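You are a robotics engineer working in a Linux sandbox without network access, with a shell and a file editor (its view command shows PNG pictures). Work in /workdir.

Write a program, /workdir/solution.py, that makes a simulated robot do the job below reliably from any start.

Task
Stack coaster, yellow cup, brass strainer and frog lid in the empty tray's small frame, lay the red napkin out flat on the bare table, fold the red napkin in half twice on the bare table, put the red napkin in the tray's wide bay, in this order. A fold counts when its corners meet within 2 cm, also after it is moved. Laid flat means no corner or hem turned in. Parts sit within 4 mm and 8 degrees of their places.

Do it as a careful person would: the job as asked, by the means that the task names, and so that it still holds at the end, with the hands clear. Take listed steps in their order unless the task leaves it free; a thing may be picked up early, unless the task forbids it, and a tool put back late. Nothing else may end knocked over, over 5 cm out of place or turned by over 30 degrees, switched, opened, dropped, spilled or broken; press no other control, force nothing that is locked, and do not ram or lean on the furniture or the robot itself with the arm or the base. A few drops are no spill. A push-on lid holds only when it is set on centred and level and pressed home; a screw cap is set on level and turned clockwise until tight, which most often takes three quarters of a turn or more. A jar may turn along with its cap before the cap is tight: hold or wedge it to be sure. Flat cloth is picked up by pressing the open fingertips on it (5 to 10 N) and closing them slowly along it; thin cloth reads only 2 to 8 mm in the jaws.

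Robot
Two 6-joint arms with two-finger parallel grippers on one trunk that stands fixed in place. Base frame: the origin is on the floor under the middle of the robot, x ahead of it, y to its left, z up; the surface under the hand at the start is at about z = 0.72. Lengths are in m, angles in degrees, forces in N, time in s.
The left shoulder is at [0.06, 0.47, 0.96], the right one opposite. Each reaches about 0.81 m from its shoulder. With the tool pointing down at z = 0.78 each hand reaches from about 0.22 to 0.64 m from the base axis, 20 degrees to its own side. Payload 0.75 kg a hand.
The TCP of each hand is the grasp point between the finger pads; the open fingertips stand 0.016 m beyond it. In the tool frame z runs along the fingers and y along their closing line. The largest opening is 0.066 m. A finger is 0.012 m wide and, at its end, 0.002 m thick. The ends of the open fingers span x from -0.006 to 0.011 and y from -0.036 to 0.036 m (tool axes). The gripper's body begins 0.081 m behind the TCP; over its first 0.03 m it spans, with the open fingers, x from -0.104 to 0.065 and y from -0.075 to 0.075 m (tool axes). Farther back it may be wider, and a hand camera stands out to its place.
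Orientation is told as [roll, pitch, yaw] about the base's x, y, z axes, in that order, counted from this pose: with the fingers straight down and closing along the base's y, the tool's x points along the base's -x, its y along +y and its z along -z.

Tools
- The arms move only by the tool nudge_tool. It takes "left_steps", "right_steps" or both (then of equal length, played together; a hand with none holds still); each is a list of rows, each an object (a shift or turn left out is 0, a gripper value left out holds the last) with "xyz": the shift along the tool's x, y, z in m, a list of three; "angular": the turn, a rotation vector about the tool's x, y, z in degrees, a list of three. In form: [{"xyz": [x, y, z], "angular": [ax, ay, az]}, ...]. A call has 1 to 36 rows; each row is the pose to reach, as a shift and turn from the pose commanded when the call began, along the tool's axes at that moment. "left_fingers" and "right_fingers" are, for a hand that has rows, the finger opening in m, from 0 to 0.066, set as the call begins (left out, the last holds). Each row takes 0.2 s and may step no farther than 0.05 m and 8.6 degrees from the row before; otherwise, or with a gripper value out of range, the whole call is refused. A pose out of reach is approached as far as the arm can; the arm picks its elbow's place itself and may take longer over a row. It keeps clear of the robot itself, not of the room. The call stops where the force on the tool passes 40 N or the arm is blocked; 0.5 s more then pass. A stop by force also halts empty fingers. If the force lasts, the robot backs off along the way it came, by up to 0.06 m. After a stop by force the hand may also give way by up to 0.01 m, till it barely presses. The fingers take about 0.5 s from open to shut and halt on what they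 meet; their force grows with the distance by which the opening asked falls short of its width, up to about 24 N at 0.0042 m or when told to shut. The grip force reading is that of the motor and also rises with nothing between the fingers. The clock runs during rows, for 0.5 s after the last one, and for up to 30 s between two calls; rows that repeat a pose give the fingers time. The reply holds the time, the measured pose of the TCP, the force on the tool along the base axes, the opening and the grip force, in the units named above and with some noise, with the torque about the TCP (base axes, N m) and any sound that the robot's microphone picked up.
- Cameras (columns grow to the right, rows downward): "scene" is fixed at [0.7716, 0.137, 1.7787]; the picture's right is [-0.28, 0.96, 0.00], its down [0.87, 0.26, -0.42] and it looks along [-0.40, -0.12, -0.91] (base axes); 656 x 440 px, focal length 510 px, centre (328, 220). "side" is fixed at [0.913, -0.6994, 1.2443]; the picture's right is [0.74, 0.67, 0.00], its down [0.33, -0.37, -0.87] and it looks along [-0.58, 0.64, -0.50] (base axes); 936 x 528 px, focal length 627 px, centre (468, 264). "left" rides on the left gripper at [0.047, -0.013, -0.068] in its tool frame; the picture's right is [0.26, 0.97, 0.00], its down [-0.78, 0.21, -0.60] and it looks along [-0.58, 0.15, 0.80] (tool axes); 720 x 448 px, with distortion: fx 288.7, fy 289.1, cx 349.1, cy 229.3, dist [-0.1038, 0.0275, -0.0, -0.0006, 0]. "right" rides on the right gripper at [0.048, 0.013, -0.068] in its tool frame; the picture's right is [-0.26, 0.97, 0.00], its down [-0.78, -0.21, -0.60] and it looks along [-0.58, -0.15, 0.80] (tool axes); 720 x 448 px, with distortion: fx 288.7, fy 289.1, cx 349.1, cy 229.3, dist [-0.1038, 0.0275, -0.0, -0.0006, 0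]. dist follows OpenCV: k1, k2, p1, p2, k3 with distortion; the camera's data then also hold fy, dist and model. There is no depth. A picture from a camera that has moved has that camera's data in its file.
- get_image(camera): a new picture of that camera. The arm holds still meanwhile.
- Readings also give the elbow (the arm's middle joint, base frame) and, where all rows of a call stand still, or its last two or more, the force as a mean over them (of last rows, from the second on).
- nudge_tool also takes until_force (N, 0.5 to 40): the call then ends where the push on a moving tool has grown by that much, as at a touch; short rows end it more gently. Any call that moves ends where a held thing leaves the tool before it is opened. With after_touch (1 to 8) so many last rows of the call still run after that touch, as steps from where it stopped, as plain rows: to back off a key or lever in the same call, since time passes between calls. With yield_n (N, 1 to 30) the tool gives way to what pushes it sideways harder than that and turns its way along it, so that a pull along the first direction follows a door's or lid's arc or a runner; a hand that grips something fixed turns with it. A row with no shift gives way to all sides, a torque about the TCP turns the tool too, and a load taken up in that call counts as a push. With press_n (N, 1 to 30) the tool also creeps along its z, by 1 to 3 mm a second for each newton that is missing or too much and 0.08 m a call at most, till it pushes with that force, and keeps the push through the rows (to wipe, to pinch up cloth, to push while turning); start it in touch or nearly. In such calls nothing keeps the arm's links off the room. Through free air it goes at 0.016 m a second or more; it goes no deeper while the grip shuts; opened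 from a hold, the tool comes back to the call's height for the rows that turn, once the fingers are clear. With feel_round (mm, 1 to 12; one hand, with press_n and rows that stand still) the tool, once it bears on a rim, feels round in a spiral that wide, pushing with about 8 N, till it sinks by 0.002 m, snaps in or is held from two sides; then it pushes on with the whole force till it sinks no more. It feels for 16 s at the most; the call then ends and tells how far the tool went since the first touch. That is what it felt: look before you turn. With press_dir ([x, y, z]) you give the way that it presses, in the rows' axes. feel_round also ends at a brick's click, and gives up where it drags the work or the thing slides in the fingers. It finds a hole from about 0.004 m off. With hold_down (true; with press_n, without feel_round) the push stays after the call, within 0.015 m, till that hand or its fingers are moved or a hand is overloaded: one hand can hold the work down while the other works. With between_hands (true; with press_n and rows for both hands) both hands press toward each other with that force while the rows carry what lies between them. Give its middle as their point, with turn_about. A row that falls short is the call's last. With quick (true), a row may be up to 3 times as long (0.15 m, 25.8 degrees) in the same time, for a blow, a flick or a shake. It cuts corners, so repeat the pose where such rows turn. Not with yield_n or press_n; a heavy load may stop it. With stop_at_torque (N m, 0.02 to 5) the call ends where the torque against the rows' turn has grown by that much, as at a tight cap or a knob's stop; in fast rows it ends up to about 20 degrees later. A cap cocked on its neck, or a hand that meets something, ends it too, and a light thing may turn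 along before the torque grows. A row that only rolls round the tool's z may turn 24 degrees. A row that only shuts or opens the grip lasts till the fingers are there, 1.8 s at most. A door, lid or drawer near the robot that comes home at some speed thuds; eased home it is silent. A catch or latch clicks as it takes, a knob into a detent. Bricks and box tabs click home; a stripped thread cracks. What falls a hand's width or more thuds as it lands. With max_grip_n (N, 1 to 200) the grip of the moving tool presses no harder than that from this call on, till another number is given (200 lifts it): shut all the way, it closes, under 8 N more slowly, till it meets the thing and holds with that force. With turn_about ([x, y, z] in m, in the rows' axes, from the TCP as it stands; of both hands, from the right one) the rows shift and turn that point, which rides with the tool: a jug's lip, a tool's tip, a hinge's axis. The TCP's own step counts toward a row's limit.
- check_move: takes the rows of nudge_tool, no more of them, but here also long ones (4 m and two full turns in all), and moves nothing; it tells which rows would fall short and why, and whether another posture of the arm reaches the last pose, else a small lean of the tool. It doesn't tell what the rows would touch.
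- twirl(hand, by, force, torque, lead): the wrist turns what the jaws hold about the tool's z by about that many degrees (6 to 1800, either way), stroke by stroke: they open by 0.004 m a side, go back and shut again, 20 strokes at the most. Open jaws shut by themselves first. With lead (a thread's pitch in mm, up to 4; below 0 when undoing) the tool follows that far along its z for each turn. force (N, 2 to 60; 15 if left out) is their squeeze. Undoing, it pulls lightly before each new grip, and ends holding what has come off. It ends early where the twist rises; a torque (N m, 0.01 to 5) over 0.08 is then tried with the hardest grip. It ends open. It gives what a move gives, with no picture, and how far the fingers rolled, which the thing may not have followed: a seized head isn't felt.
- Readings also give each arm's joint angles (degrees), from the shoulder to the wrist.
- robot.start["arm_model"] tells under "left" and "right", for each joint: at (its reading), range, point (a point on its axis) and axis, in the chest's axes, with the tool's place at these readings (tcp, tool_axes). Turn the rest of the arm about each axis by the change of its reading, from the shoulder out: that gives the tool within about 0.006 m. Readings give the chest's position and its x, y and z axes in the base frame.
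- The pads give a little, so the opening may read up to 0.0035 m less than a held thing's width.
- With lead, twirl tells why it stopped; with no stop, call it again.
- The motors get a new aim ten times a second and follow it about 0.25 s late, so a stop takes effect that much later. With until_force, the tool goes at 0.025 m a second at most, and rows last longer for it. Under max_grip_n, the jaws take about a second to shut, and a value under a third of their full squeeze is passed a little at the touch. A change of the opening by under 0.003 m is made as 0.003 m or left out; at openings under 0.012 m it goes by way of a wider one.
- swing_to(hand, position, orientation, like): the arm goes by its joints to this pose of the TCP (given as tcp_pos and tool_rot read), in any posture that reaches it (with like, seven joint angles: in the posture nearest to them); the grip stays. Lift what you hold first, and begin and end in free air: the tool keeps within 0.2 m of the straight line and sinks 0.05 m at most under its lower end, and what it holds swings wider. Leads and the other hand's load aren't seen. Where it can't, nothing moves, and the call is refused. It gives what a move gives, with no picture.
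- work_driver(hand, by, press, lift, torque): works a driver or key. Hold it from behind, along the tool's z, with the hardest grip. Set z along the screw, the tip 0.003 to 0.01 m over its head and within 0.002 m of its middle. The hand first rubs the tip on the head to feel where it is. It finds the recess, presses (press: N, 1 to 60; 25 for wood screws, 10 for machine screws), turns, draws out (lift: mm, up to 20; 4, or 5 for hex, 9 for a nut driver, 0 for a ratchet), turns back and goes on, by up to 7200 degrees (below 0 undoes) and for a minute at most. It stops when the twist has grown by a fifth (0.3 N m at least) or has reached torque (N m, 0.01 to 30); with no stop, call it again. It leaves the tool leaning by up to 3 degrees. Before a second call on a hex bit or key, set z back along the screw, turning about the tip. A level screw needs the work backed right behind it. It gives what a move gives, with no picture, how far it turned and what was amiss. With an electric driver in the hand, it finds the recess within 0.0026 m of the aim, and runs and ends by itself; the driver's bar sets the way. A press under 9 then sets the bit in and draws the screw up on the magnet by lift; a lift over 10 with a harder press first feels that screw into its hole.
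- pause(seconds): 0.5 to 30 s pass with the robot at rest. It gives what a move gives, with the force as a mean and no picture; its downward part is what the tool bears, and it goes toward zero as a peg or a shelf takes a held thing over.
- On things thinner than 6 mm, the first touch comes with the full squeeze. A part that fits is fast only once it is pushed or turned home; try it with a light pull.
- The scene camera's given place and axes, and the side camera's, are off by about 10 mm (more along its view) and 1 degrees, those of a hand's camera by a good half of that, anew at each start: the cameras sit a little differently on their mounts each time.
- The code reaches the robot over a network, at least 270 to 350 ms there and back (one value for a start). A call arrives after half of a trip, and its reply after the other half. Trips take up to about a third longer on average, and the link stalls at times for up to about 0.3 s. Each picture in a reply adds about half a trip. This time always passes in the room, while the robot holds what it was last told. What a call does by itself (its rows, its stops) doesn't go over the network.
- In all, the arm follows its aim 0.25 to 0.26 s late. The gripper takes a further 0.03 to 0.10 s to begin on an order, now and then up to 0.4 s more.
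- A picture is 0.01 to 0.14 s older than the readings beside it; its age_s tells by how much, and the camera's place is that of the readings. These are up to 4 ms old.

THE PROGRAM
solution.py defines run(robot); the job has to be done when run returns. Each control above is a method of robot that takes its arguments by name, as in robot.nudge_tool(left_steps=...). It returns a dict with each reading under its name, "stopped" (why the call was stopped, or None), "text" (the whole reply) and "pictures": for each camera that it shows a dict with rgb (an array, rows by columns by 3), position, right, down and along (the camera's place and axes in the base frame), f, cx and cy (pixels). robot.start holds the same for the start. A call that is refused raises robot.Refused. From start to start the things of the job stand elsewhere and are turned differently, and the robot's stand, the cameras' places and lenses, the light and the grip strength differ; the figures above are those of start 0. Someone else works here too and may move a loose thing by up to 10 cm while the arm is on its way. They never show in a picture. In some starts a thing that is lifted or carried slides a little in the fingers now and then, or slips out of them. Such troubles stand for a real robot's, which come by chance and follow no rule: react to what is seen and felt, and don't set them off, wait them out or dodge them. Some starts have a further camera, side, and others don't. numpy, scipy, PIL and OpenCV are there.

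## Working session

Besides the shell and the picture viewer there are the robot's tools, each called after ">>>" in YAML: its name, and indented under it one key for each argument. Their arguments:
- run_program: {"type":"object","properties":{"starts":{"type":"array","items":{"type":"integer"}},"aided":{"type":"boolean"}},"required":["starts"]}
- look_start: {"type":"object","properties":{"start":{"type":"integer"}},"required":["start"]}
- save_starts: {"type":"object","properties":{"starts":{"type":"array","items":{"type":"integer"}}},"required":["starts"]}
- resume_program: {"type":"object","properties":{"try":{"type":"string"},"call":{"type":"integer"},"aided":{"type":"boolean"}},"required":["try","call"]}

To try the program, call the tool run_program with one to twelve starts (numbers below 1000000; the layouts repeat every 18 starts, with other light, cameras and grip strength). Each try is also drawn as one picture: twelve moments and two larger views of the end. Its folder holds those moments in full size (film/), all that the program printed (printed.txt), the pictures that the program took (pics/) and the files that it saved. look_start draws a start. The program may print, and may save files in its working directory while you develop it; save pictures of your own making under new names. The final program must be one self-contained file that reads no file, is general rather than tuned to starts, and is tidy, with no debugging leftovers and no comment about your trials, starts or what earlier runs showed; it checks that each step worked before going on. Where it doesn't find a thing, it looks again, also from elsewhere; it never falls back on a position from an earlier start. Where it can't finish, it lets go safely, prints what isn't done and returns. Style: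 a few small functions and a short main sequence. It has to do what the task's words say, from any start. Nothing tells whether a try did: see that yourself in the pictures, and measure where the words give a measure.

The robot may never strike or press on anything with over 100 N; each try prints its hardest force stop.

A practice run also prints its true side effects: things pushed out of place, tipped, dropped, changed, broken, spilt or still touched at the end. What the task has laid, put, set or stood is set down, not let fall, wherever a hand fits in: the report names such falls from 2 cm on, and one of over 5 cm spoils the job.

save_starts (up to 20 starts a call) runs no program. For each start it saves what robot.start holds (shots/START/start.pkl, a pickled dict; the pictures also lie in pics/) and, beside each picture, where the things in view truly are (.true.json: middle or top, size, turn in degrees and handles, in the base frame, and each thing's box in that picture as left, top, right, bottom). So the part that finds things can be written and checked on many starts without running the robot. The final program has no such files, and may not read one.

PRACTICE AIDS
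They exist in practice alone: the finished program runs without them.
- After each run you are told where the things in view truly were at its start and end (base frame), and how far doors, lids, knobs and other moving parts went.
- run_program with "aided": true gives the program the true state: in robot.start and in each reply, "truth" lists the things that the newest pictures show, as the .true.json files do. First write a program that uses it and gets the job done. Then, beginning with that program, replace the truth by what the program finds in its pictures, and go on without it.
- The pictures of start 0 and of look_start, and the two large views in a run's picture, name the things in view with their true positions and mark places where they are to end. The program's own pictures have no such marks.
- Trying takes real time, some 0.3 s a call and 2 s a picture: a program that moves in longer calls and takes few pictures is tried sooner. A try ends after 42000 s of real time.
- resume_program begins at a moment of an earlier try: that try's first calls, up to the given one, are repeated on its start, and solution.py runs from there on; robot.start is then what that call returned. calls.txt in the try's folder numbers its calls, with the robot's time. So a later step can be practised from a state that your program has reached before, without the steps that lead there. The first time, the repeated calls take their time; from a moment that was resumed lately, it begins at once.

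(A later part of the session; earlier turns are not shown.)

```bash
cd /workdir; cat src/h_fold.py src/h_turn.py src/i_main.py
```

```text
# ---------------------------------------------------------------- the first fold
# The hands pinch both ends of the napkin's middle line and lift it by them. Then they draw it toward the robot
# and down, so that the two hanging halves come to lie on each other.
P = {}

RIDGE = (0.001, 20, 6, 3)    # how readily hands yield that hold this line
HEMS = ([0, 3], [1, 2])      # near and far corner of the left and the right hem
# Stations of the draw: distance from its end, height, and tilt of the hands.
DRAW = [(.215, .15, 10), (.21, .128, 10), (.16, .105, 12), (.11, .083, 17), (.055, .055, 25), (0, .02, 35)]


def radial(arm, point, line):
    """The heading along a line that points away from the arm's shoulder."""
    outward = heading(point - arm.shoulder)
    return outward + wrap(line - outward, 180)


def hem_axes(corners, hem):
    """The directions along a hem, and out of the cloth there."""
    near, far = corners[hem]
    along = unit(far - near)
    return along, np.cross(along, UP) * np.sign(np.cross(along, UP) @ (near - corners.mean(0)))


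def hem_ends(outlines, corners, hem):
    """Both ends of a hem, each in the outline for its corner; None where hidden."""
    along, out = hem_axes(corners, hem)
    return [outlines[k].farthest(corners[k], way * along + .3 * out) for k, way in zip(hem, (-1, 1))]


def corner_outlines(rig, corners, hems):
    """The napkin's outline at both ends of each hand's hem, as that hand sees it from above."""
    outlines, line = {}, heading(corners[0] - corners[1])
    for ends in zip(*hems.values()):
        rig.travel({arm: aimed(at_height(corners[k], 0), radial(arm, corners.mean(0), line), 0, .09)
                    for arm, k in zip(hems, ends)}, over=.07, grip=.06)
        for arm, k in zip(hems, ends):
            outlines[k] = Outline(rig.look(arm), .6 * corners[k] + .4 * corners.mean(0), .14)
    return outlines


def hem_middle(whole, outlines, corners, hem):
    """The point that is to be pinched on a hem; None if the hem is not where it was."""
    (along, out), ends = hem_axes(corners, hem), hem_ends(outlines, corners, hem)
    if any(end is None for end in ends):
        return None
    quarter = max(norm(ends[1] - ends[0]), .26) / 4
    middle = ends[1] - along * (quarter + .069) if hem == HEMS[0] else ends[0] + along * (quarter + .0675)
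    rim = np.vstack([whole.rim] + [outlines[k].rim[outlines[k].real] for k in hem]) - middle
    rim = rim[(np.abs(rim @ along) < .03) & (np.abs(rim @ out) < .035)]
    if len(rim) < 30:
        return None
    return at_height(middle + out * (np.median(rim @ out) - .014), .002)


def line_grips(rig, points, width):
    """Both hands' poses on two points: in reach, clear of each other and leaning inward a little."""
    leans, line = np.arange(-50, 51, 5), heading(points[0] - points[1])
    picks = np.indices((len(leans), len(leans))).reshape(2, -1)
    poses = {arm: np.array([tilted(edge_pose(point, radial(arm, np.mean(points, 0), line), lean), line - 90, P.get('bias', .8)) for lean in leans])[pick]
             for arm, point, pick in zip(rig.arms, points, picks)}
    strain = rig.room.strain(poses, dict.fromkeys(poses, width + .008), rig.arms).max(1)
    best = np.argmin(((np.abs(leans) - 15) ** 2 + 30 * (leans < 0) + 500 * (np.abs(leans) < 15))[picks].sum(0) / 1e6 + strain)
    DBG('grips', leans[picks[:, best]], strain[best], points)
    return {arm: poses[arm][best] for arm in poses} if strain[best] < Room.MARGIN else None


def bear_down(rig, shifts, grip=None, force=8):
    """Presses the hands on the table while their fingertips swing along it, about the point where the arm gives."""
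    swings = {arm: np.r_[shift[:2], 0, np.cross(shift, UP) / .28] for arm, shift in shifts.items()}
    down = -unit(sum(arm.pose[2, :3] for arm in shifts))
    rig.send({arm: [arm.row(nudged(arm.sent, swing * share)) for share in (.5, 1, 1)] for arm, swing in swings.items()},
             grip, {"press_n": force, "press_dir": down.tolist()})


def ease_off(rig, arms):
    """Raises pressed hands until their fingertips just leave the table."""
    pressed = now(arms)
    for _ in range(8):
        if low := {arm: pose for arm, pose in pressed.items() if arm.tip[2] < pose[2, 3] + .0007}:
            rig.move(lifted(low, .0025))
    DBG('eased', pressed)


def land(rig, arm, goal):
    """Presses the open fingertips on the cloth, again and again until they are centred on the goal."""
    aim, inward = goal, unit((arm.shoulder - goal[:3, 3]) * [1, 1, 0])
    for attempt in range(3):
        for height in (.05, .03)[not attempt:]:
            rig.move(lifted({arm: aim}, height))
        rig.move({arm: aim}, speed=0.04, free=False)
        bear_down(rig, {arm: inward * .0056})
        miss = (arm.tip - goal[:3, 3]) * [1, 1, 0]
        DBG('land', arm, goal)
        if abs(miss @ goal[:3, 1]) < .002 and norm(miss) < .0045:
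            break
        aim = shifted(aim, -.55 * miss)


def pinch_line(rig, goals, width):
    """Shuts both hands on the cloth, so that one straight ridge rises between them."""
    rig.travel(lifted(goals, .04), over=.06, give=RIDGE, grip=width, max_grip_n=200)
    DBG('before', goals, width)
    for arm in sorted(goals, key=lambda arm: goals[arm][0, 3]):
        land(rig, arm, goals[arm])
    DBG('stage', goals, width)
    for share in P.get('grips', (.75, .5)):
        shifts = {arm: goal[:3, 1] * ((goal[:3, 3] - arm.tip) @ goal[:3, 1]) * .8 for arm, goal in goals.items()}
        bear_down(rig, shifts, share * width)
        DBG('stage', goals, width)
    ease_off(rig, goals)
    rig.stay(goals, grip=0)


def pinch_middle(rig):
    """Pinches the napkin's middle line, anew if it slips, and pulls it taut.

    Returns the poses of the hands as if they held it so on the table, or None.
    """
    for width in (.033, .036, .039):
        whole = overview(rig)
        corners = whole.corners()
        outlines = corner_outlines(rig, corners, dict(zip(rig.arms, HEMS)))
        points = [hem_middle(whole, outlines, corners, hem) for hem in HEMS]
        if any(point is None for point in points) or not (goals := line_grips(rig, points, width)):
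            continue
        line = points[0] - points[1]
        pull = unit(line) * np.clip(.26 - norm(line), .01, .03) / 2
        held = {arm: shifted(goals[arm], pull * side) for arm, side in zip(rig.arms, (1, -1))}
        pinch_line(rig, goals, width)
        for wider, (arm, hem, point) in product((.003, .006, .003), zip(rig.arms, HEMS, points)):
            if not has_cloth(arm):
                moved = hem_middle(whole, corner_outlines(rig, corners, {arm: hem}), corners, hem)
                if moved is not None:
                    pinch_line(rig, {arm: shifted(goals[arm], moved - point)}, width + wider)
        if has_cloth(*rig.arms):
            rig.steer(lifted(now(rig.arms), .015), lifted(held, .03), give=RIDGE, speed=0.06)
            DBG('trial')
            if has_cloth(*rig.arms):
                return held
            rig.steer(lifted(goals, .002), give=RIDGE, speed=0.05, free=False)
        bear_down(rig, {arm: 0 * UP for arm in rig.arms}, width)
        let_go(rig, rig.arms, width)
    return None


def carried(held, place, yaw, tilt):
    """The hands that hold a line, moved so that it lies at a place across a heading, and tilted toward that."""
    left, right = (pose[:3, 3] for pose in held.values())
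    motion = level(place, yaw) @ np.linalg.inv(level(at_height((left + right) / 2, 0), heading(left - right) - 90))
    return {arm: tilted(motion @ pose, yaw, tilt) for arm, pose in held.items()}


def draw_stations(held, end):
    return [carried(held, end + [ahead, 0, height], 0, tilt) for ahead, height, tilt in DRAW]


def draw_ends(rig):
    """Points where the draw can end, each with a cost: best with a gap to the dish, and in reach of the left hand."""
    x = max(rig.room.edge + .016, .305)
    low, high = lane(rig.room, x, SIDE / 2 + .012)
    ends = [at_height([x + ahead, aside], 0)
            for aside in np.linspace(max(low, -.1), max(min(high, .12), low), 13) for ahead in (0, .012, .025)]
    return [(abs(end[1] - max(.045, low + .07)) + abs(end[0] - .33) + 4 * max(norm((end - rig.left.shoulder)[:2]) - .55, 0), end)
            for end in ends]


def easiest_end(rig, held):
    """The end of the draw for which the hands have to turn aside least."""
    def cost(option):
        stations = fill(draw_stations(held, option[1]), 0.04, 12)
        eased, strain = rig.ease(stations, RIDGE)
        twist = max(norm(gap(planned[arm], poses[arm])[1][::2]) for planned, poses in zip(stations, eased) for arm in held)
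        return option[0] + 15 * strain + .2 * twist

    return min(draw_ends(rig), key=cost)[1]


def draw_down(rig, held):
    """Lifts the pinched line, draws the napkin down toward the robot and lets go."""
    line = rig.left.tip - rig.right.tip
    (ahead, height, tilt), yaw, end = DRAW[0], wrap(heading(line) - 90), easiest_end(rig, held)
    first, last = at_height(rig.right.tip + line / 2, height), end + [ahead, 0, height]
    rig.steer(lifted(held, height - .005), give=RIDGE, speed=0.08)
    rig.steer(*[carried(held, first + (last - first) * share ** 2, yaw * (1 - share), tilt * share)
                for share in (.25, .5, .75, 1)], give=RIDGE, speed=0.1)
    DBG('hang')
    rig.steer(*draw_stations(held, end)[1:], give=RIDGE, speed=0.06)
    DBG('down', end)
    rig.stay(rig.arms, grip=.025)
    rig.steer({arm: shifted(arm.pose, [-.012, 0, .03]) for arm in rig.arms}, speed=0.05)
    rig.steer(lifted(now(rig.arms), .05), give=FREE)


def fold_once(rig):
    """Folds the flat napkin in half. True if it then lies as a neat strip."""
    held = pinch_middle(rig)
    if not held:
        return False
    draw_down(rig, held)
    return overview(rig).fills(.283, .143, .018)


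# ---------------------------------------------------------------- the second fold, and stowing
# One hand lifts an end of the folded napkin a little by its crease. The other one passes a finger under the raised
# hem and along it to the open corner. So it takes all layers there by their faces, flat and in line.

# Stations of that finger: shares of its depth and of the hem, height and share of its roll; and height of the crease.
SLIDE = [(-.9, 1, .03, 1, .05), (-.3, 1, .014, 1, .05), (.95, 1, .004, 1, .05), (1, 1, .028, 1, .05), (1, .45, .02, .5, .04), (1, 0, .014, 0, .025)]


class End:
    """The right (side 1) or left end of the folded napkin. Its axes run into the cloth, to the crease and up."""

    def __init__(self, corner, yaw, side, opposite=None):
        self.corner, self.yaw, self.side, self.opposite = at_height(corner, 0), yaw, side, opposite
        self.axes = np.array([toward(yaw), toward(yaw + 90 * side), UP])

    def at(self, *offset):
        return self.corner + np.array(offset) @ self.axes

    def sight(self, view):
        """Puts the open corner where a picture shows it. False if it does not."""
        corner = Outline(view, self.corner, .08, .006).squared(self.corner, -self.axes[:2])
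        DBG('sight', self, corner)
        self.corner = self.corner if corner is None else corner
        return corner is not None

    def crease_hand(self, tip, share):
        """The hand that holds the crease, after a share of the turn."""
        return tilted(hand_pose(tip, self.yaw + 190 + 135 * share), self.yaw - 125, 32)

    def corner_hand(self, tip, tilt, lean, roll=0):
        """The hand that holds the open corner, tilted into the cloth, leaning and rolled away from the crease."""
        return tilted(hand_pose(tip, self.yaw - (90 + roll) * self.side, lean), self.yaw, tilt)


def standing(pose, width, point):
    """The tilted hand, opened to a width, with the middle of its lower fingertip just over a point."""
    edge = apply(pose, [[x, -np.sign(pose[2, 1]) * (width / 2 + .002), 0] for x in (-.006, .011)])
    return shifted(pose, point - np.r_[edge.mean(0)[:2], edge[:, 2].min()])


def pinch_crease(rig, arm, end, guess, along, tilt):
    """Pins the layers near the crease's end with one fingertip, and rolls the crease up against it with the other."""
    width = .036
    rig.travel({arm: viewpoint(rig, arm, guess, end.yaw + 180, 20, .09)}, grip=width, max_grip_n=200)
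    crease = Outline(rig.look(arm), guess, .07, .006).squared(guess, end.axes[:2] * [[-1], [1]])
    if crease is None:
        return False
    DBG('crease', end, crease)

    def hand(lean, short):
        pose = tilted(hand_pose(crease, end.yaw + 180, lean), end.yaw - 90 * end.side, tilt)
        return standing(pose, width, crease + [along + short, P.get('edge', .012), .002] @ end.axes)

    goal = cheapest(rig, arm, [(abs(lean - 20) + 1500 * short, hand(lean, short))
                               for lean in range(5, 56, 5) for short in np.arange(0, .041, .005)], width)
    end.short = max((goal[:3, 3] - crease) @ end.axes[0] - along, 0)
    rig.steer({arm: shifted(goal, UP * .03)})
    rig.lower({arm: goal}, hover=.012, within=.003)
    for grip in np.linspace(width, .009, 4):
        behind = (arm.tip - goal[:3, 3]) @ end.axes[1] + P.get('follow', .3) * (width - grip) / 2
        bear_down(rig, {arm: -end.axes[1] * behind * (grip < width)}, grip, P.get('fm', 5))
        DBG('closing', arm)
    ease_off(rig, [arm])
    rig.stay([arm], grip=0)
    DBG('pinched', end, arm)
    return has_cloth(arm)


def take_corner(rig, arm, lifter, end, bite):
    """Raises the pinched crease, slides a finger in under it and on to the open corner, and shuts the hand there."""
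    def raised(height):
        return {lifter: shifted(pinch, [0, -height ** 2 / .22, height] @ end.axes)}

    inset, slit = (.024, P.get('slit', .006)) if end.side > 0 else (.03, P.get('slit3', .03))

    def slide(tilt, lean, back, roll):
        run = (lifter.tip - end.corner) @ end.axes[1] - inset - .005
        return [{arm: standing(end.corner_hand(end.corner, tilt, lean - back * rolled, roll * rolled), OPEN if into < 1 else slit,
                               end.at(into * bite, inset + run * share, height))} | raised(crease)
                for into, share, height, rolled, crease in SLIDE]

    pinch = tilted(lifter.pose, end.yaw - 90 * end.side, max(30 - np.degrees(abs(lifter.pose[2, 1])), 0))
    rig.steer(raised(.03), raised(.05), speed=0.05)
    if not (end.sight(rig.look(arm)) and has_cloth(lifter)):
        rig.steer(raised(.015), speed=0.05)
        return False
    way = min((slide(*angles) for angles in product((57, 53, 49, 45), (10, -5), (0, 12, 24), (0, 15, 30))),
              key=lambda way: max(rig.strain(way), .002))
    for part, grip in ((way[:2], None), (way[2:3], None), ([{arm: way[3][arm]}], slit), (way[4:], None)):
        rig.steer(*part, give=(.001, 5, 10, 10), speed=0.05, grip=grip)
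        DBG('slide', end, arm)
    end.bite, end.span = end.axes @ (arm.tip - end.corner), max((pinch[:3, 3] - arm.tip) @ end.axes[1], .095)
    end.ear = bite + .006
    rig.stay([arm], grip=0)
    return has_cloth(arm, lifter)


def slip_off(rig, arm):
    """Opens the hand a little and draws it back along its fingers."""
    rig.stay([arm], grip=.024)
    rig.steer({arm: arm.pose @ frame(position=-UP * .065)}, give=FREE, speed=0.06)


def take_end(rig, side, along, bite, tilt, thickness):
    """Takes an end of the folded napkin in both hands, anew while layers are missing. Returns the end, or None."""
    lifter, taker = rig.arms[::side]
    for least in (thickness, thickness, 0, 0):
        corners = overview(rig).corners()
        crease, corner, opposite = corners[[1, 2, 3] if side > 0 else [0, 3, 2]]
        end = End(corner, heading(side * np.array([1, -1, -1, 1]) @ corners), side, opposite)
        DBG('end', end)
        rig.travel({taker: end.corner_hand(end.at(-.03, -.01, .085), 30, 0)}, grip=OPEN, max_grip_n=200)
        taken = pinch_crease(rig, lifter, end, crease, along, tilt) and take_corner(rig, taker, lifter, end, bite)
        DBG('taken', end, taken)
        if taken and taker.width > least:
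            return end
        tilt = np.clip(tilt + (2 if has_cloth(lifter) else -3), 4, 13)
        for arm in (taker, lifter):
            slip_off(rig, arm)
    return None


def apart(poses):
    left, right = poses.values()
    return norm((left - right)[:3, 3])


def turn_over(rig, end):
    """Draws the strip along by its held end, turns that over like a page and lays it on the other end.

    How high the end is lifted sets the length of the upper half.
    """
    def hands(angle, radius):
        ray, share = [-np.cos(np.radians(angle)), 0, np.sin(np.radians(angle))] @ far.axes, angle / 180
        tip = far.at(-SIDE / 2, end.bite[1] - P.get('out', -.005) * share, .004) + ray * radius
        return {rig.left: far.crease_hand(tip + far.axes[1] * (end.span - .007 + .003 * share) + ray * ((end.ear - .008) * share - end.short), share),
                rig.right: far.corner_hand(tip, 60 - 50 * share, 10)}

    def swing(*stations):
        rig.steer(*(way := [hands(*station) for station in stations]), give=TAUT, speed=0.06)
        end.span += apart(now(rig.arms)) - apart(way[-1])

    x, y, _ = end.opposite
    clear = DISH.place[1] + .085 * np.abs(toward(DISH.yaw)).sum()
    far, lift, reach = End([x, min(max(clear + SIDE / 2 + .01, (x - .42) / 2), y)], 90, 1), SIDE / 2 - end.ear - P.get('lift', .008), SIDE / 2 - end.ear - P.get('reach', .006)
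    first = hands(25, .09)
    ahead = far.axes[0] * max(rig.right.tip[1] - first[rig.right][1, 3] - .04, 0)
    rig.steer({arm: shifted(first[arm], ahead) for arm in rig.arms}, give=TAUT, speed=0.06, free=False)
    for stations in (((25, .09), (60, .08)), ((90, lift), (120, lift - .005)), ((145, reach), (165, reach))):
        swing(*stations)
        view, lower = rig.look(rig.right), End(far.corner, -90, -1)
        view.clear[:, :int(view.project(rig.right.tip)[0]) + 10] = 0
        lower.sight(view)
        far.corner = lower.corner
        DBG('far', far)
    for _ in range(8):
        taut = apart(now(rig.arms))
        end.span -= .005
        swing((165, reach))
        if apart(now(rig.arms)) < taut - .0022:
            break
    rig.steer(hands(P.get('last', 174), reach), give=TAUT, speed=0.04, free=False)
    DBG('far', far)
    smooth_off(rig, min(far.corner[1] + P.get('wipe', .033), TRAY.place[1] - .163))


def smooth_off(rig, y):
    """Lets go of the hem that stands up between the fingers, and wipes it down to the left as far as y."""
    rig.stay(rig.arms, grip=P.get('op', .026))
    DBG('off', rig.right)
    rig.steer({arm: shifted(arm.pose, [0, y - arm.tip[1], P.get('rise', 0)]) for arm in rig.arms}, give=TAUT, speed=0.04)
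    DBG('off', rig.right)
    rig.steer(lifted(now(rig.arms), .07), give=FREE)


def fold_again(rig):
    """Folds the strip in half."""
    end = take_end(rig, 1, P.get('along2', .025), P.get('bite2', .037), P.get('tilt2', 7.5), 0)
    if not end:
        return False
    turn_over(rig, end)
    return overview(rig).fills(.145, .14, .018)


def fold_napkin(rig):
    """Lays the napkin out and folds it twice; begins anew if a fold does not come out."""
    for attempt in range(P.get('tries', 3)):
        lay_out(rig)
        if fold_once(rig) and fold_again(rig):
            return
        let_go(rig, rig.arms)
    raise Trouble("the corners do not meet")


# Stations of the hand that lays the folded napkin down: x, y and height from its middle, lean and tilt.
STAND = [(-.005, -.07, .19, 30, 0), (-.005, -.074, .15, 30, 5), (.012, -.055, .122, 20, 15), (.02, -.012, .095, 13, 28),
         (.024, .018, .058, 12, 38), (.032, .028, .03, 12, 40), (.044, .032, .02, 12, 40)]


def make_room(rig):
    """Draws the folded napkin away from the stack, if a hand would not fit between them."""
    corners = overview(rig).corners()
    by = corners[[0, 3], 1].mean() - TRAY.place[1] + .3
    if by > .015:
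        tow(rig, corners[1:3].mean(0) + [0, .035, 0], toward(-90) * by)


def stow(rig):
    """Lifts the folded napkin by its open corner, stands it on its fold in the tray's wide bay and lays it down."""
    def hand(place, x, y, height, lean, tilt):
        return {rig.left: place @ tilted(hand_pose([x, y, height], 0, lean), -90, tilt)}

    make_room(rig)
    end = take_end(rig, -1, P.get('along3', .045), P.get('bite3', .05), P.get('tilt3', 11), .00205)
    if not end:
        raise Trouble("cannot pick up the folded napkin")
    slip_off(rig, rig.right)
    park(rig, [rig.right])
    here, bay = level(end.at(.07, .07, 0), end.yaw + 90), TRAY.pose @ frame(position=[0, .044, .006])
    rig.steer(*[hand(here, *station) for station in ((.04, .03, .07, 15, 32), (.01, .02, .13, 25, 15), (-.02, .03, .19, 30, 0))], speed=0.08)
    DBG('carry', 'up')
    rig.travel(hand(bay, 0, -.02, .28, 30, 0), over=.29, give=HELD, speed=0.12)
    for way in (STAND[:2], STAND[2:4], STAND[4:]):
        rig.steer(*[hand(bay, *station) for station in way], give=TAUT, speed=0.07)
        DBG('carry', 'lay')
    slip_off(rig, rig.left)
    DBG('off', rig.left)
    if not overview(rig).fills(.145, .14, .03):
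        raise Trouble("the napkin has come unfolded")


def DBG(*a):
    pass


# ---------------------------------------------------------------- the job

def withdraw(rig):
    """Sets down whatever the hands still hold, and takes them clear."""
    for arm in rig.arms:
        if .0006 < arm.width < .059:
            floor = rig.room.top_near(arm.tip, .03) + .003
            rig.move({arm: shifted(arm.pose, UP * min(0, floor - arm.tip[2]))}, speed=0.04, free=False, until_force=10)
            rig.stay([arm], grip=OPEN)
            rig.move(lifted(now([arm]), .06), speed=0.06)
    park(rig)


def run(robot):
    rig = Rig(robot)
    steps = {"find the things": survey,
             **{f"stack the {part.name}": partial(stack, part=part) for part in PARTS},
             "lay out and fold the napkin": fold_napkin,
             "put the napkin in the tray": stow}
    try:
        for name in list(steps):
            steps[name](rig)
            del steps[name]
    except Trouble as trouble:
        print(f"Not done: {'; '.join(steps)}. Reason: {trouble}.")
        with suppress(Trouble):
            withdraw(rig)
```

```bash
cd /workdir; cat src/a_base.py src/b1_room.py src/b2_robot.py
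```

```text
"""Stacks a guest tea set in its tray, then lays out, folds and stows the napkin.

The scene camera finds things and checks each step; the hand cameras calibrate the arms
and measure close up. A hand's pose is that of the point between its fingertips.
Lengths are in metres and angles in degrees unless a comment says otherwise.
"""
import copy
from collections import namedtuple
from contextlib import suppress
from functools import partial
from itertools import count, permutations, product, takewhile

import cv2
import numpy as np
from scipy import ndimage
from scipy.optimize import least_squares
from scipy.spatial.transform import Rotation

TABLE = 0.72                 # height of the table top
TIP = 0.016                  # fingertips beyond the TCP
OPEN = 0.066                 # largest finger opening
UP = np.array([0.0, 0.0, 1.0])


class Trouble(Exception):
    """A step that could not be done."""


# ---------------------------------------------------------------- geometry

def turn(vector):
    """Rotation matrix of a rotation vector in radians."""
    return cv2.Rodrigues(np.asarray(vector, float))[0]


def frame(rotation=np.eye(3), position=(0, 0, 0)):
    pose = np.eye(4)
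    pose[:3, :3], pose[:3, 3] = rotation, position
    return pose


def level(position, yaw=0.0):
    return frame(turn(UP * np.radians(yaw)), position)


def hand_pose(tip, yaw=0.0, lean=0.0):
    """Fingers down, closing across the heading yaw and leaning toward it."""
    return level(tip, yaw) @ frame(turn([0, -np.radians(lean), 0]) @ np.diag([-1.0, 1, -1]))


def aimed(target, yaw, lean, away):
    """A hand pose at a distance from the target, which then shows clear of the fingers in its camera."""
    return hand_pose(target, yaw, lean) @ frame(position=[0.3 * away - 0.014, 0, -away])


def shifted(pose, by):
    return frame(position=by) @ pose


def nudged(pose, change):
    """The pose after a shift and a turn (radians) about its own origin."""
    return frame(turn(change[3:]) @ pose[:3, :3], pose[:3, 3] + change[:3])


def tilted(pose, yaw, tilt):
    """The hand with its fingers swung toward a heading."""
    return nudged(pose, np.r_[0, 0, 0, -toward(yaw + 90) * np.radians(tilt)])


def apply(pose, points):
    return np.asarray(points) @ pose[:3, :3].T + pose[:3, 3]


def gap(a, b):
    """Shift and rotation vector (radians) from pose a to pose b, in base axes."""
    return b[:3, 3] - a[:3, 3], Rotation.from_matrix(b[:3, :3] @ a[:3, :3].T).as_rotvec()


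def between(a, b, share):
    shift, spin = gap(a, b)
    return frame(turn(spin * share) @ a[:3, :3], a[:3, 3] + shift * share)


def norm(v):
    return np.linalg.norm(v, axis=-1)


def dot(a, b):
    return np.sum(a * b, axis=-1)


def unit(v):
    return v / (norm(v)[..., None] + 1e-12)


def heading(v):
    return np.degrees(np.arctan2(v[1], v[0]))


def toward(yaw):
    return np.array([np.cos(np.radians(yaw)), np.sin(np.radians(yaw)), 0.0])


def wrap(angle, period=360):
    return (angle + period / 2) % period - period / 2


def at_height(point, height):
    return np.array([point[0], point[1], TABLE + height])


# ---------------------------------------------------------------- keeping clear

def hand_balls():
    """Balls that enclose a hand, fingers first: x, y, z and radius in its frame, and the side it opens to."""
    fingers = [(0, side * r / 2, -back, r, side) for back, r in ((.03, .009), (.055, .015), (.08, .021))
               for side in (-1, 1)]
    rail = [(x, y, -.11, .017, 0) for x in (-.015, .015) for y in (-.06, -.03, 0, .03, .06)]
    camera = [(x, y, -.093, .016, 0) for x in (.04, .053) for y in (-.012, .012)]
    rest = [(-.05, 0, -.125, .025, 0), (-.085, 0, -.125, .028, 0), (-.085, 0, -.15, .025, 0),
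            (0, 0, -.15, .04, 0), (0, 0, -.19, .04, 0)]
    return np.array(fingers + rail + camera + rest)


class Room:
    """What the arms must keep clear of, and how far poses fail to."""

    BALLS = hand_balls()
    RADII = np.r_[BALLS[:, 3], [.04] * 5]
    MARGIN = 0.007

    def __init__(self):
        self.boxes, self.edge = {}, None
        self.put("platform", [-.04, 0, .805], [.218, .62, .046])

    def put(self, name, middle, half, yaw=0.0):
        self.boxes[name] = (level(middle, yaw), np.array(half))

    def top_near(self, point, radius):
        """The height of the tallest thing on the table within a radius of a point."""
        return max([TABLE] + [pose[2, 3] + half[2] for pose, half in self.boxes.values() if norm(
            np.maximum(np.abs((point - pose[:3, 3]) @ pose[:3, :2]) - half[:2], 0)) <= radius])

    def bare(self, points, margin):
        """Whether all points lie on the bare table, with a margin to its edge and to the things on it."""
        return all(point[0] > self.edge + margin and self.top_near(point, margin) == TABLE for point in points)

    def arm_strain(self, arm, poses, width, stretch=0):
        """For a stack of poses: the centres of the arm's balls, and by how much each limit is passed."""
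        elbow, wrist, angles = arm.posture(poses)
        local = self.BALLS[:, :3] + np.outer(self.BALLS[:, 4], [0, width / 2, 0])
        hand = np.einsum("nij,kj->nki", poses[:, :3, :3], local) + poses[:, None, :3, 3]
        balls = np.hstack([hand, wrist[:, None] + (elbow - wrist)[:, None] * np.linspace(0, 1, 5)[:, None]])
        out, rise = norm((wrist - arm.shoulder)[:, None, :2]), wrist[:, 2:] - arm.shoulder[2]
        span = np.hypot(out, rise)
        down, aside = angles[:, 1:2] * np.cos(np.radians(angles[:, :1])), angles[:, 1:2] * np.sin(np.radians(angles[:, :1]))
        over = [span - 0.57 - stretch, 0.2 - span, (np.abs(angles[:, 1:]) - [118, 162]) / 500, (29 - down - np.hypot(aside, 10)) / 500,
                np.hypot(out - 0.302, np.minimum(rise - 0.047, 0)) - 0.294, (TABLE + self.MARGIN + self.RADII - balls[..., 2])[:, 6:]]
        for pose, half in self.boxes.values():
            beyond = np.abs((balls - pose[:3, 3]) @ pose[:3, :3]) - half
            over.append(self.RADII + self.MARGIN - norm(np.maximum(beyond, 0)) - np.minimum(beyond.max(-1), 0))
        return balls, np.hstack(over)

    def strain(self, poses, widths, moving):
        """By how much the moving arms pass each limit, for stacks of poses of one or both arms."""
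        parts = [self.arm_strain(arm, poses[arm], widths[arm]) for arm in poses]
        over = [part[1] for arm, part in zip(poses, parts) if arm in moving]
        if len(parts) == 2:
            apart = norm(parts[0][0][:, :, None] - parts[1][0][:, None]) - self.RADII - self.RADII[:, None]
            over.append((3 * self.MARGIN - apart.min(-1)) / 2)
        return np.maximum(np.hstack(over), 0)

    def ease(self, goals, widths, give, change=None):
        """Poses near the goals that pass no limit, the change that leads to them and the strain left.

        give tells, for each arm that may yield, how readily it does: the shift, then the turns
        about its heading, its closing line and the vertical.
        """
        scale = np.concatenate([np.r_[[g[0]] * 3, np.radians(g[1:])] for g in give.values()])
        last = np.zeros(len(scale)) if change is None else change
        change, probes = last, np.vstack([np.zeros(len(scale)), np.eye(len(scale)) * 0.01])

        def varied(changes):
            poses = {arm: np.repeat(goal[None], len(changes), 0) for arm, goal in goals.items()}
            for arm, part in zip(give, np.split(changes * scale, len(give), 1)):
                axes = level([0, 0, 0], heading(goals[arm][:3, 1]) - 90)[:3, :3]
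                tilt, spin = (Rotation.from_rotvec(part[:, 3:] * share @ axes.T) for share in ([1, 1, 0], [0, 0, 1]))
                poses[arm][:, :3, :3] = (spin * tilt).as_matrix() @ goals[arm][:3, :3]
                poses[arm][:, :3, 3] += part[:, :3]
            return poses

        for round_ in range(50):
            over = self.strain(varied(change + probes), widths, give) / 0.001
            slope = (over[1:] - over[0]) / 0.01
            step = np.linalg.solve(slope @ slope.T + np.eye(len(scale)), -slope @ over[0] - change + 0.5 * last)
            if norm(step) < 0.01:
                break
            change = change + step / max(1, norm(step) / (0.7 * 0.9 ** round_))
        poses = varied(change[None])
        return {arm: poses[arm][0] for arm in give}, change, self.strain(poses, widths, give).max()


# ---------------------------------------------------------------- the robot

# How readily a hand yields, as Room.ease takes it.
FREE = (0.01, 15, 15, 15)    # empty, in the air
HELD = (0, 15, 20, 15)       # with cloth in its fingers
TAUT = (0.002, 15, 20, 15)   # the same, where its place matters less
LEVEL = (0, 0, 15, 4)        # both fingertips at one height


class Arm:
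    """Kinematics of one arm, with its lag and the errors that its readings do not show."""

    JOINTS = [0, 1, 3, 4, 5, 6]
    # Spread of the errors: joint zeros (radians), base shift, camera shift and turn.
    SPREAD = np.array([.012, .008, .008, .04, .04, .05] + [.006] * 3 + [.004] * 3 + [.008] * 3)
    # How far friction lets each joint trail its command.
    PLAY = np.radians([.15, .65, .42, .1, .12, .1])

    def __init__(self, side, start):
        model, chest = start["arm_model"][side], np.array(start["chest position"])
        self.side = side
        self.zero = np.radians(model["at"])[self.JOINTS]
        self.limits = np.radians(model["range"])[self.JOINTS]
        self.points = np.array(model["point"])[self.JOINTS] + chest
        self.axes = unit(np.array(model["axis"])[self.JOINTS])
        tool = Rotation.from_matrix(np.array(model["tool_axes"]).T).as_matrix()
        self.tool = frame(tool, model["tcp"] + chest) @ frame(position=UP * TIP)
        self.shoulder = self.points[1]
        self.error, self.wood = np.zeros(len(self.SPREAD)), None
        self.floor = 0.0             # how high the fingertips seem to be when they touch the table
        self.note(start)
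        self.play = np.zeros(6)
        self.take_stock()

    def note(self, reply):
        angles = Rotation.from_euler("xyz", reply[self.side + "_tool_rot"], degrees=True)
        tcp = frame(angles.as_matrix() @ np.diag([-1.0, 1, -1]), reply[self.side + "_tcp_pos"])
        self.read = tcp @ frame(position=UP * TIP)
        self.joints = self.solve(self.read, np.radians(reply[self.side + "_joint angles"])[self.JOINTS])[0]
        self.width = reply[self.side + "_grip_width"]

    def take_stock(self):
        """Counts what the hand has missed so far as done, so that the next move makes up for it."""
        self.sent = self.chain(self.joints + self.play)[0]

    def chain(self, joints):
        """The hand's pose, and a point and the axis of each joint."""
        pose, points, axes = np.eye(4), [], []
        for point, axis, angle in zip(self.points, self.axes, joints - self.zero):
            points.append(apply(pose, point))
            axes.append(pose[:3, :3] @ axis)
            spin = turn(axis * angle)
            pose = pose @ frame(spin, point - spin @ point)
        return pose @ self.tool, np.array(points), np.array(axes)

    def solve(self, pose, joints):
        """Joint angles near the given ones for a pose, and how far they miss it."""
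        for _ in range(25):
            now, points, axes = self.chain(joints)
            miss = np.concatenate(gap(now, pose))
            if norm(miss) < 2e-5:
                break
            slope = np.hstack([np.cross(axes, now[:3, 3] - points), axes]).T
            step = slope.T @ np.linalg.solve(slope @ slope.T + 1e-4 * np.eye(6), miss)
            joints = np.clip(joints + step / max(1, 2 * norm(step)), *self.limits.T)
        return joints, norm(miss)

    def posture(self, poses):
        """For a stack of hand poses: elbows, wrists, and the wrist's swing, bend and roll in degrees."""
        fingers = poses[:, :3, 2]
        wrist = poses[:, :3, 3] - 0.216 * fingers
        span = norm(wrist - self.shoulder)[:, None]
        out = (wrist - self.shoulder) / span
        hinge = unit(np.cross(UP, out))
        along = (span ** 2 + 0.306 ** 2 - 0.3 ** 2) / (2 * span)
        elbow = self.shoulder + out * along + np.cross(out, hinge) * np.sqrt(np.maximum(0.306 ** 2 - along ** 2, 0))
        fore = unit(wrist - elbow)
        axis = unit(np.cross(fore, fingers))
        swing, roll, flat = (np.arctan2(dot(np.cross(a, b), about), dot(a, b)) for a, b, about in (
            (hinge, axis, fore), (axis, poses[:, :3, 1], fingers), (hinge, poses[:, :3, 1], fingers)))
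        bend = np.arccos(np.clip(dot(fore, fingers), -1, 1))
        return elbow, wrist, np.degrees([swing, bend, flat + wrap(roll - flat, 2 * np.pi)]).T

    def halfway(self, a, b):
        """A pose between two, on the way round that the wrist can roll."""
        outward = np.array([heading(pose[:3, 3] - self.shoulder) for pose in (a, b)])
        first, last = outward + wrap([heading(pose[:3, 1]) - 90 for pose in (a, b)] - outward)
        half = np.r_[0, 0, 0, UP * np.radians(last - first) / 2]
        return between(nudged(a, half), nudged(b, -half), 0.5)

    def true_pose(self, joints, error):
        return shifted(self.chain(joints + error[:6])[0], error[6:9])

    @property
    def pose(self):
        return self.true_pose(self.joints, self.error)

    @property
    def tip(self):
        return self.pose[:3, 3]

    def pressing(self, force):
        """The options that make a call press straight down."""
        return {"press_n": force, "press_dir": (-self.pose[2, :3]).tolist()}

    def outline(self):
        """Centres and radii of balls that cover the whole arm."""
        elbow, wrist, _ = self.posture(self.pose[None])
        links = np.vstack([np.linspace(wrist[0], elbow[0], 12), np.linspace(elbow[0], self.shoulder, 10)])
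        hand = Room.BALLS[:, :3] + np.outer(Room.BALLS[:, 4], [0, self.width / 2, 0])
        tips = [(0, side * self.width / 2, -back) for side in (-1, 1) for back in (.005, .017, .042)]
        return (np.vstack([apply(self.pose, np.vstack([hand, tips])), links]),
                np.r_[Room.BALLS[:, 3], [.005, .007, .012] * 2, [.03] * 12, [.045] * 10])

    def lead(self, poses):
        """Commands that take the hand truly through the poses, each with the joints' share of play."""
        joints, anchor, play, last, out = self.joints, self.joints, self.play, self.sent, []
        for pose in poses:
            joints = self.solve(shifted(pose, -self.error[6:9]), joints + self.error[:6])[0] - self.error[:6]
            moved = np.abs(joints - anchor) > 0.001
            play = np.where(moved, self.PLAY * np.sign(joints - anchor), play)
            anchor = np.where(moved, joints, anchor)
            command = self.chain(anchor + play)[0]
            shift, spin = gap(last, command)
            last = between(last, command, 1 / max(1, norm(shift) / 0.046, norm(spin) / 0.11))
            out.append((last, play))
        return out

    def row(self, command):
        """The step from the last command to this one, as nudge_tool takes it."""
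        step = frame(position=UP * TIP) @ np.linalg.inv(self.sent) @ command @ frame(position=-UP * TIP)
        return {"xyz": step[:3, 3].tolist(),
                "angular": Rotation.from_matrix(step[:3, :3]).as_rotvec(degrees=True).tolist()}


class Rig:
    """Both arms and the cameras."""

    def __init__(self, robot):
        self.robot = robot
        self.left, self.right = Arm("left", robot.start), Arm("right", robot.start)
        self.arms = (self.left, self.right)
        self.room, self.stand = Room(), Stand()
        self.slipped = False         # whether the last call ended with a part slipping out of the fingers

    def look(self, arm=None):
        """A new picture from a hand's camera, or else from the scene camera."""
        mount = arm or self.stand
        picture = self.robot.get_image(camera=mount.side)["pictures"][mount.side]
        return View(picture, mount, [other for other in self.arms if other is not arm])

    def strain(self, stations):
        """By how much both hands would pass their limits at these stations, all in all."""
        poses = {arm: np.array([station[arm] for station in stations]) for arm in self.arms}
        return norm(self.room.strain(poses, {arm: arm.width for arm in self.arms}, self.arms).max(0))

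    def ease(self, stations, give, grip=None):
        """The stations, changed so as to keep clear and in reach, and the worst strain that is left."""
        eased, change, worst = [], None, 0.0
        widths = {arm: arm.width if grip is None or arm not in stations[0] else grip for arm in self.arms}
        for goals in stations:
            poses, change, strain = self.room.ease(now(self.arms) | goals, widths, {arm: give for arm in goals}, change)
            eased.append(poses)
            worst = max(worst, strain)
        return eased, worst

    def steer(self, *stations, give=HELD, **options):
        """A move on which the hands turn aside as far as they must, and pass by a station that stops them."""
        for shift in (give[0], FREE[0]):
            way, strain = self.ease(fill([now(stations[0]), *stations], 0.04, 12), (shift, *give[1:]), options.get("grip"))
            if strain < Room.MARGIN:
                break
        else:
            raise Trouble("no clear way for the arms")
        for attempt in range(3):
            if (through := self.move(*way, **options)) or self.slipped:
                return through
            reached = np.argmin([sum(norm(arm.tip - goal[:3, 3]) for arm, goal in goals.items()) for goals in way])
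            way = way[reached + 2:] or way[-1:]
        return False

    def travel(self, goals, over=0.13, give=FREE, speed=0.17, **options):
        """Takes the hands up to a height over the table, across and down to their goals."""
        def raised(pose):
            return shifted(pose, UP * max(0, TABLE + over - pose[2, 3]))

        first, last = ({arm: raised(poses[arm]) for arm in goals} for poses in (now(goals), goals))
        halfway = {arm: arm.halfway(first[arm], last[arm]) for arm in goals}
        return self.steer(first, halfway, last, goals, give=give, speed=speed, **options)

    def move(self, *stations, speed=0.14, grip=None, free=True, **options):
        """Takes the hands through stations, each a pose for every moving arm. True unless stopped.

        What a free move misses, the next one makes up for; not so where a touch may hold it back.
        """
        arms = list(stations[0])
        dense = fill([now(arms), *stations], 0.2 * speed, 5.0)
        plans = {arm: arm.lead([station[arm] for station in dense]) for arm in arms}
        for first in range(0, len(dense), 27):
            part = {arm: plan[first:first + 27] for arm, plan in plans.items()}
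            if not self.send({arm: [arm.row(pose) for pose, _ in plan] for arm, plan in part.items()}, grip, options):
                return False
            for arm, plan in part.items():
                arm.sent, arm.play = plan[-1]
        for arm in arms:
            if free:
                arm.take_stock()
        return True

    def send(self, rows, grip, options):
        call = dict(options)
        for arm in rows:
            call[arm.side + "_steps"] = rows[arm]
            if grip is not None:
                call[arm.side + "_fingers"] = float(grip)
        try:
            reply = self.robot.nudge_tool(**call)
        except self.robot.Refused as refusal:
            raise Trouble(f"a move was refused ({refusal})")
        self.slipped = "left the tool" in (reply["stopped"] or "") and any(arm.width > .04 for arm in rows)
        short = bool(reply["stopped"]) or "out of reach" in reply["text"]
        for arm in self.arms:
            arm.note(reply)
            if reply["stopped"] or (arm in rows and (short or "press_n" in options)):
                arm.take_stock()
        return not short

    def lower(self, goals, hover=0.005, within=0.0012, point=(0, 0, 0)):
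        """Stops over the goals to correct what a point of the hand misses, then goes down. False if held up."""
        def off(arm):
            return norm(apply(arm.pose - goals[arm], point)[:2]) > within

        if not self.move(lifted(goals, hover), speed=0.045):
            return False
        for _ in range(4):
            if arms := list(filter(off, goals)):
                self.move({arm: shifted(goals[arm], UP * (arm.tip[2] - goals[arm][2, 3] - .0005)) for arm in arms})
        return self.move(goals, speed=0.02, free=False) and all(arm.tip[2] < goals[arm][2, 3] + .004 for arm in goals)

    def stay(self, arms, rows=1, grip=None, **options):
        self.send({arm: [{"xyz": [0, 0, 0]}] * rows for arm in arms}, grip, options)
        for arm in arms:
            arm.take_stock()

    def press(self, arm, force, rows, grip=None, **options):
        self.stay([arm], rows, grip, **arm.pressing(force), **options)


def now(arms):
    return {arm: arm.pose for arm in arms}


def lifted(poses, height):
    return {arm: shifted(pose, UP * height) for arm, pose in poses.items()}


def fill(stations, shift, spin):
    """The stations after the first, with more between them so that no step exceeds shift or spin."""
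    dense = []
    for last, goals in zip(stations, stations[1:]):
        gaps = [gap(last[arm], goals[arm]) for arm in goals]
        steps = max(1, int(np.ceil(max(max(norm(s) / shift, np.degrees(norm(r)) / spin) for s, r in gaps))))
        dense += [{arm: between(last[arm], goals[arm], (k + 1) / steps) for arm in goals} for k in range(steps)]
    return dense
```

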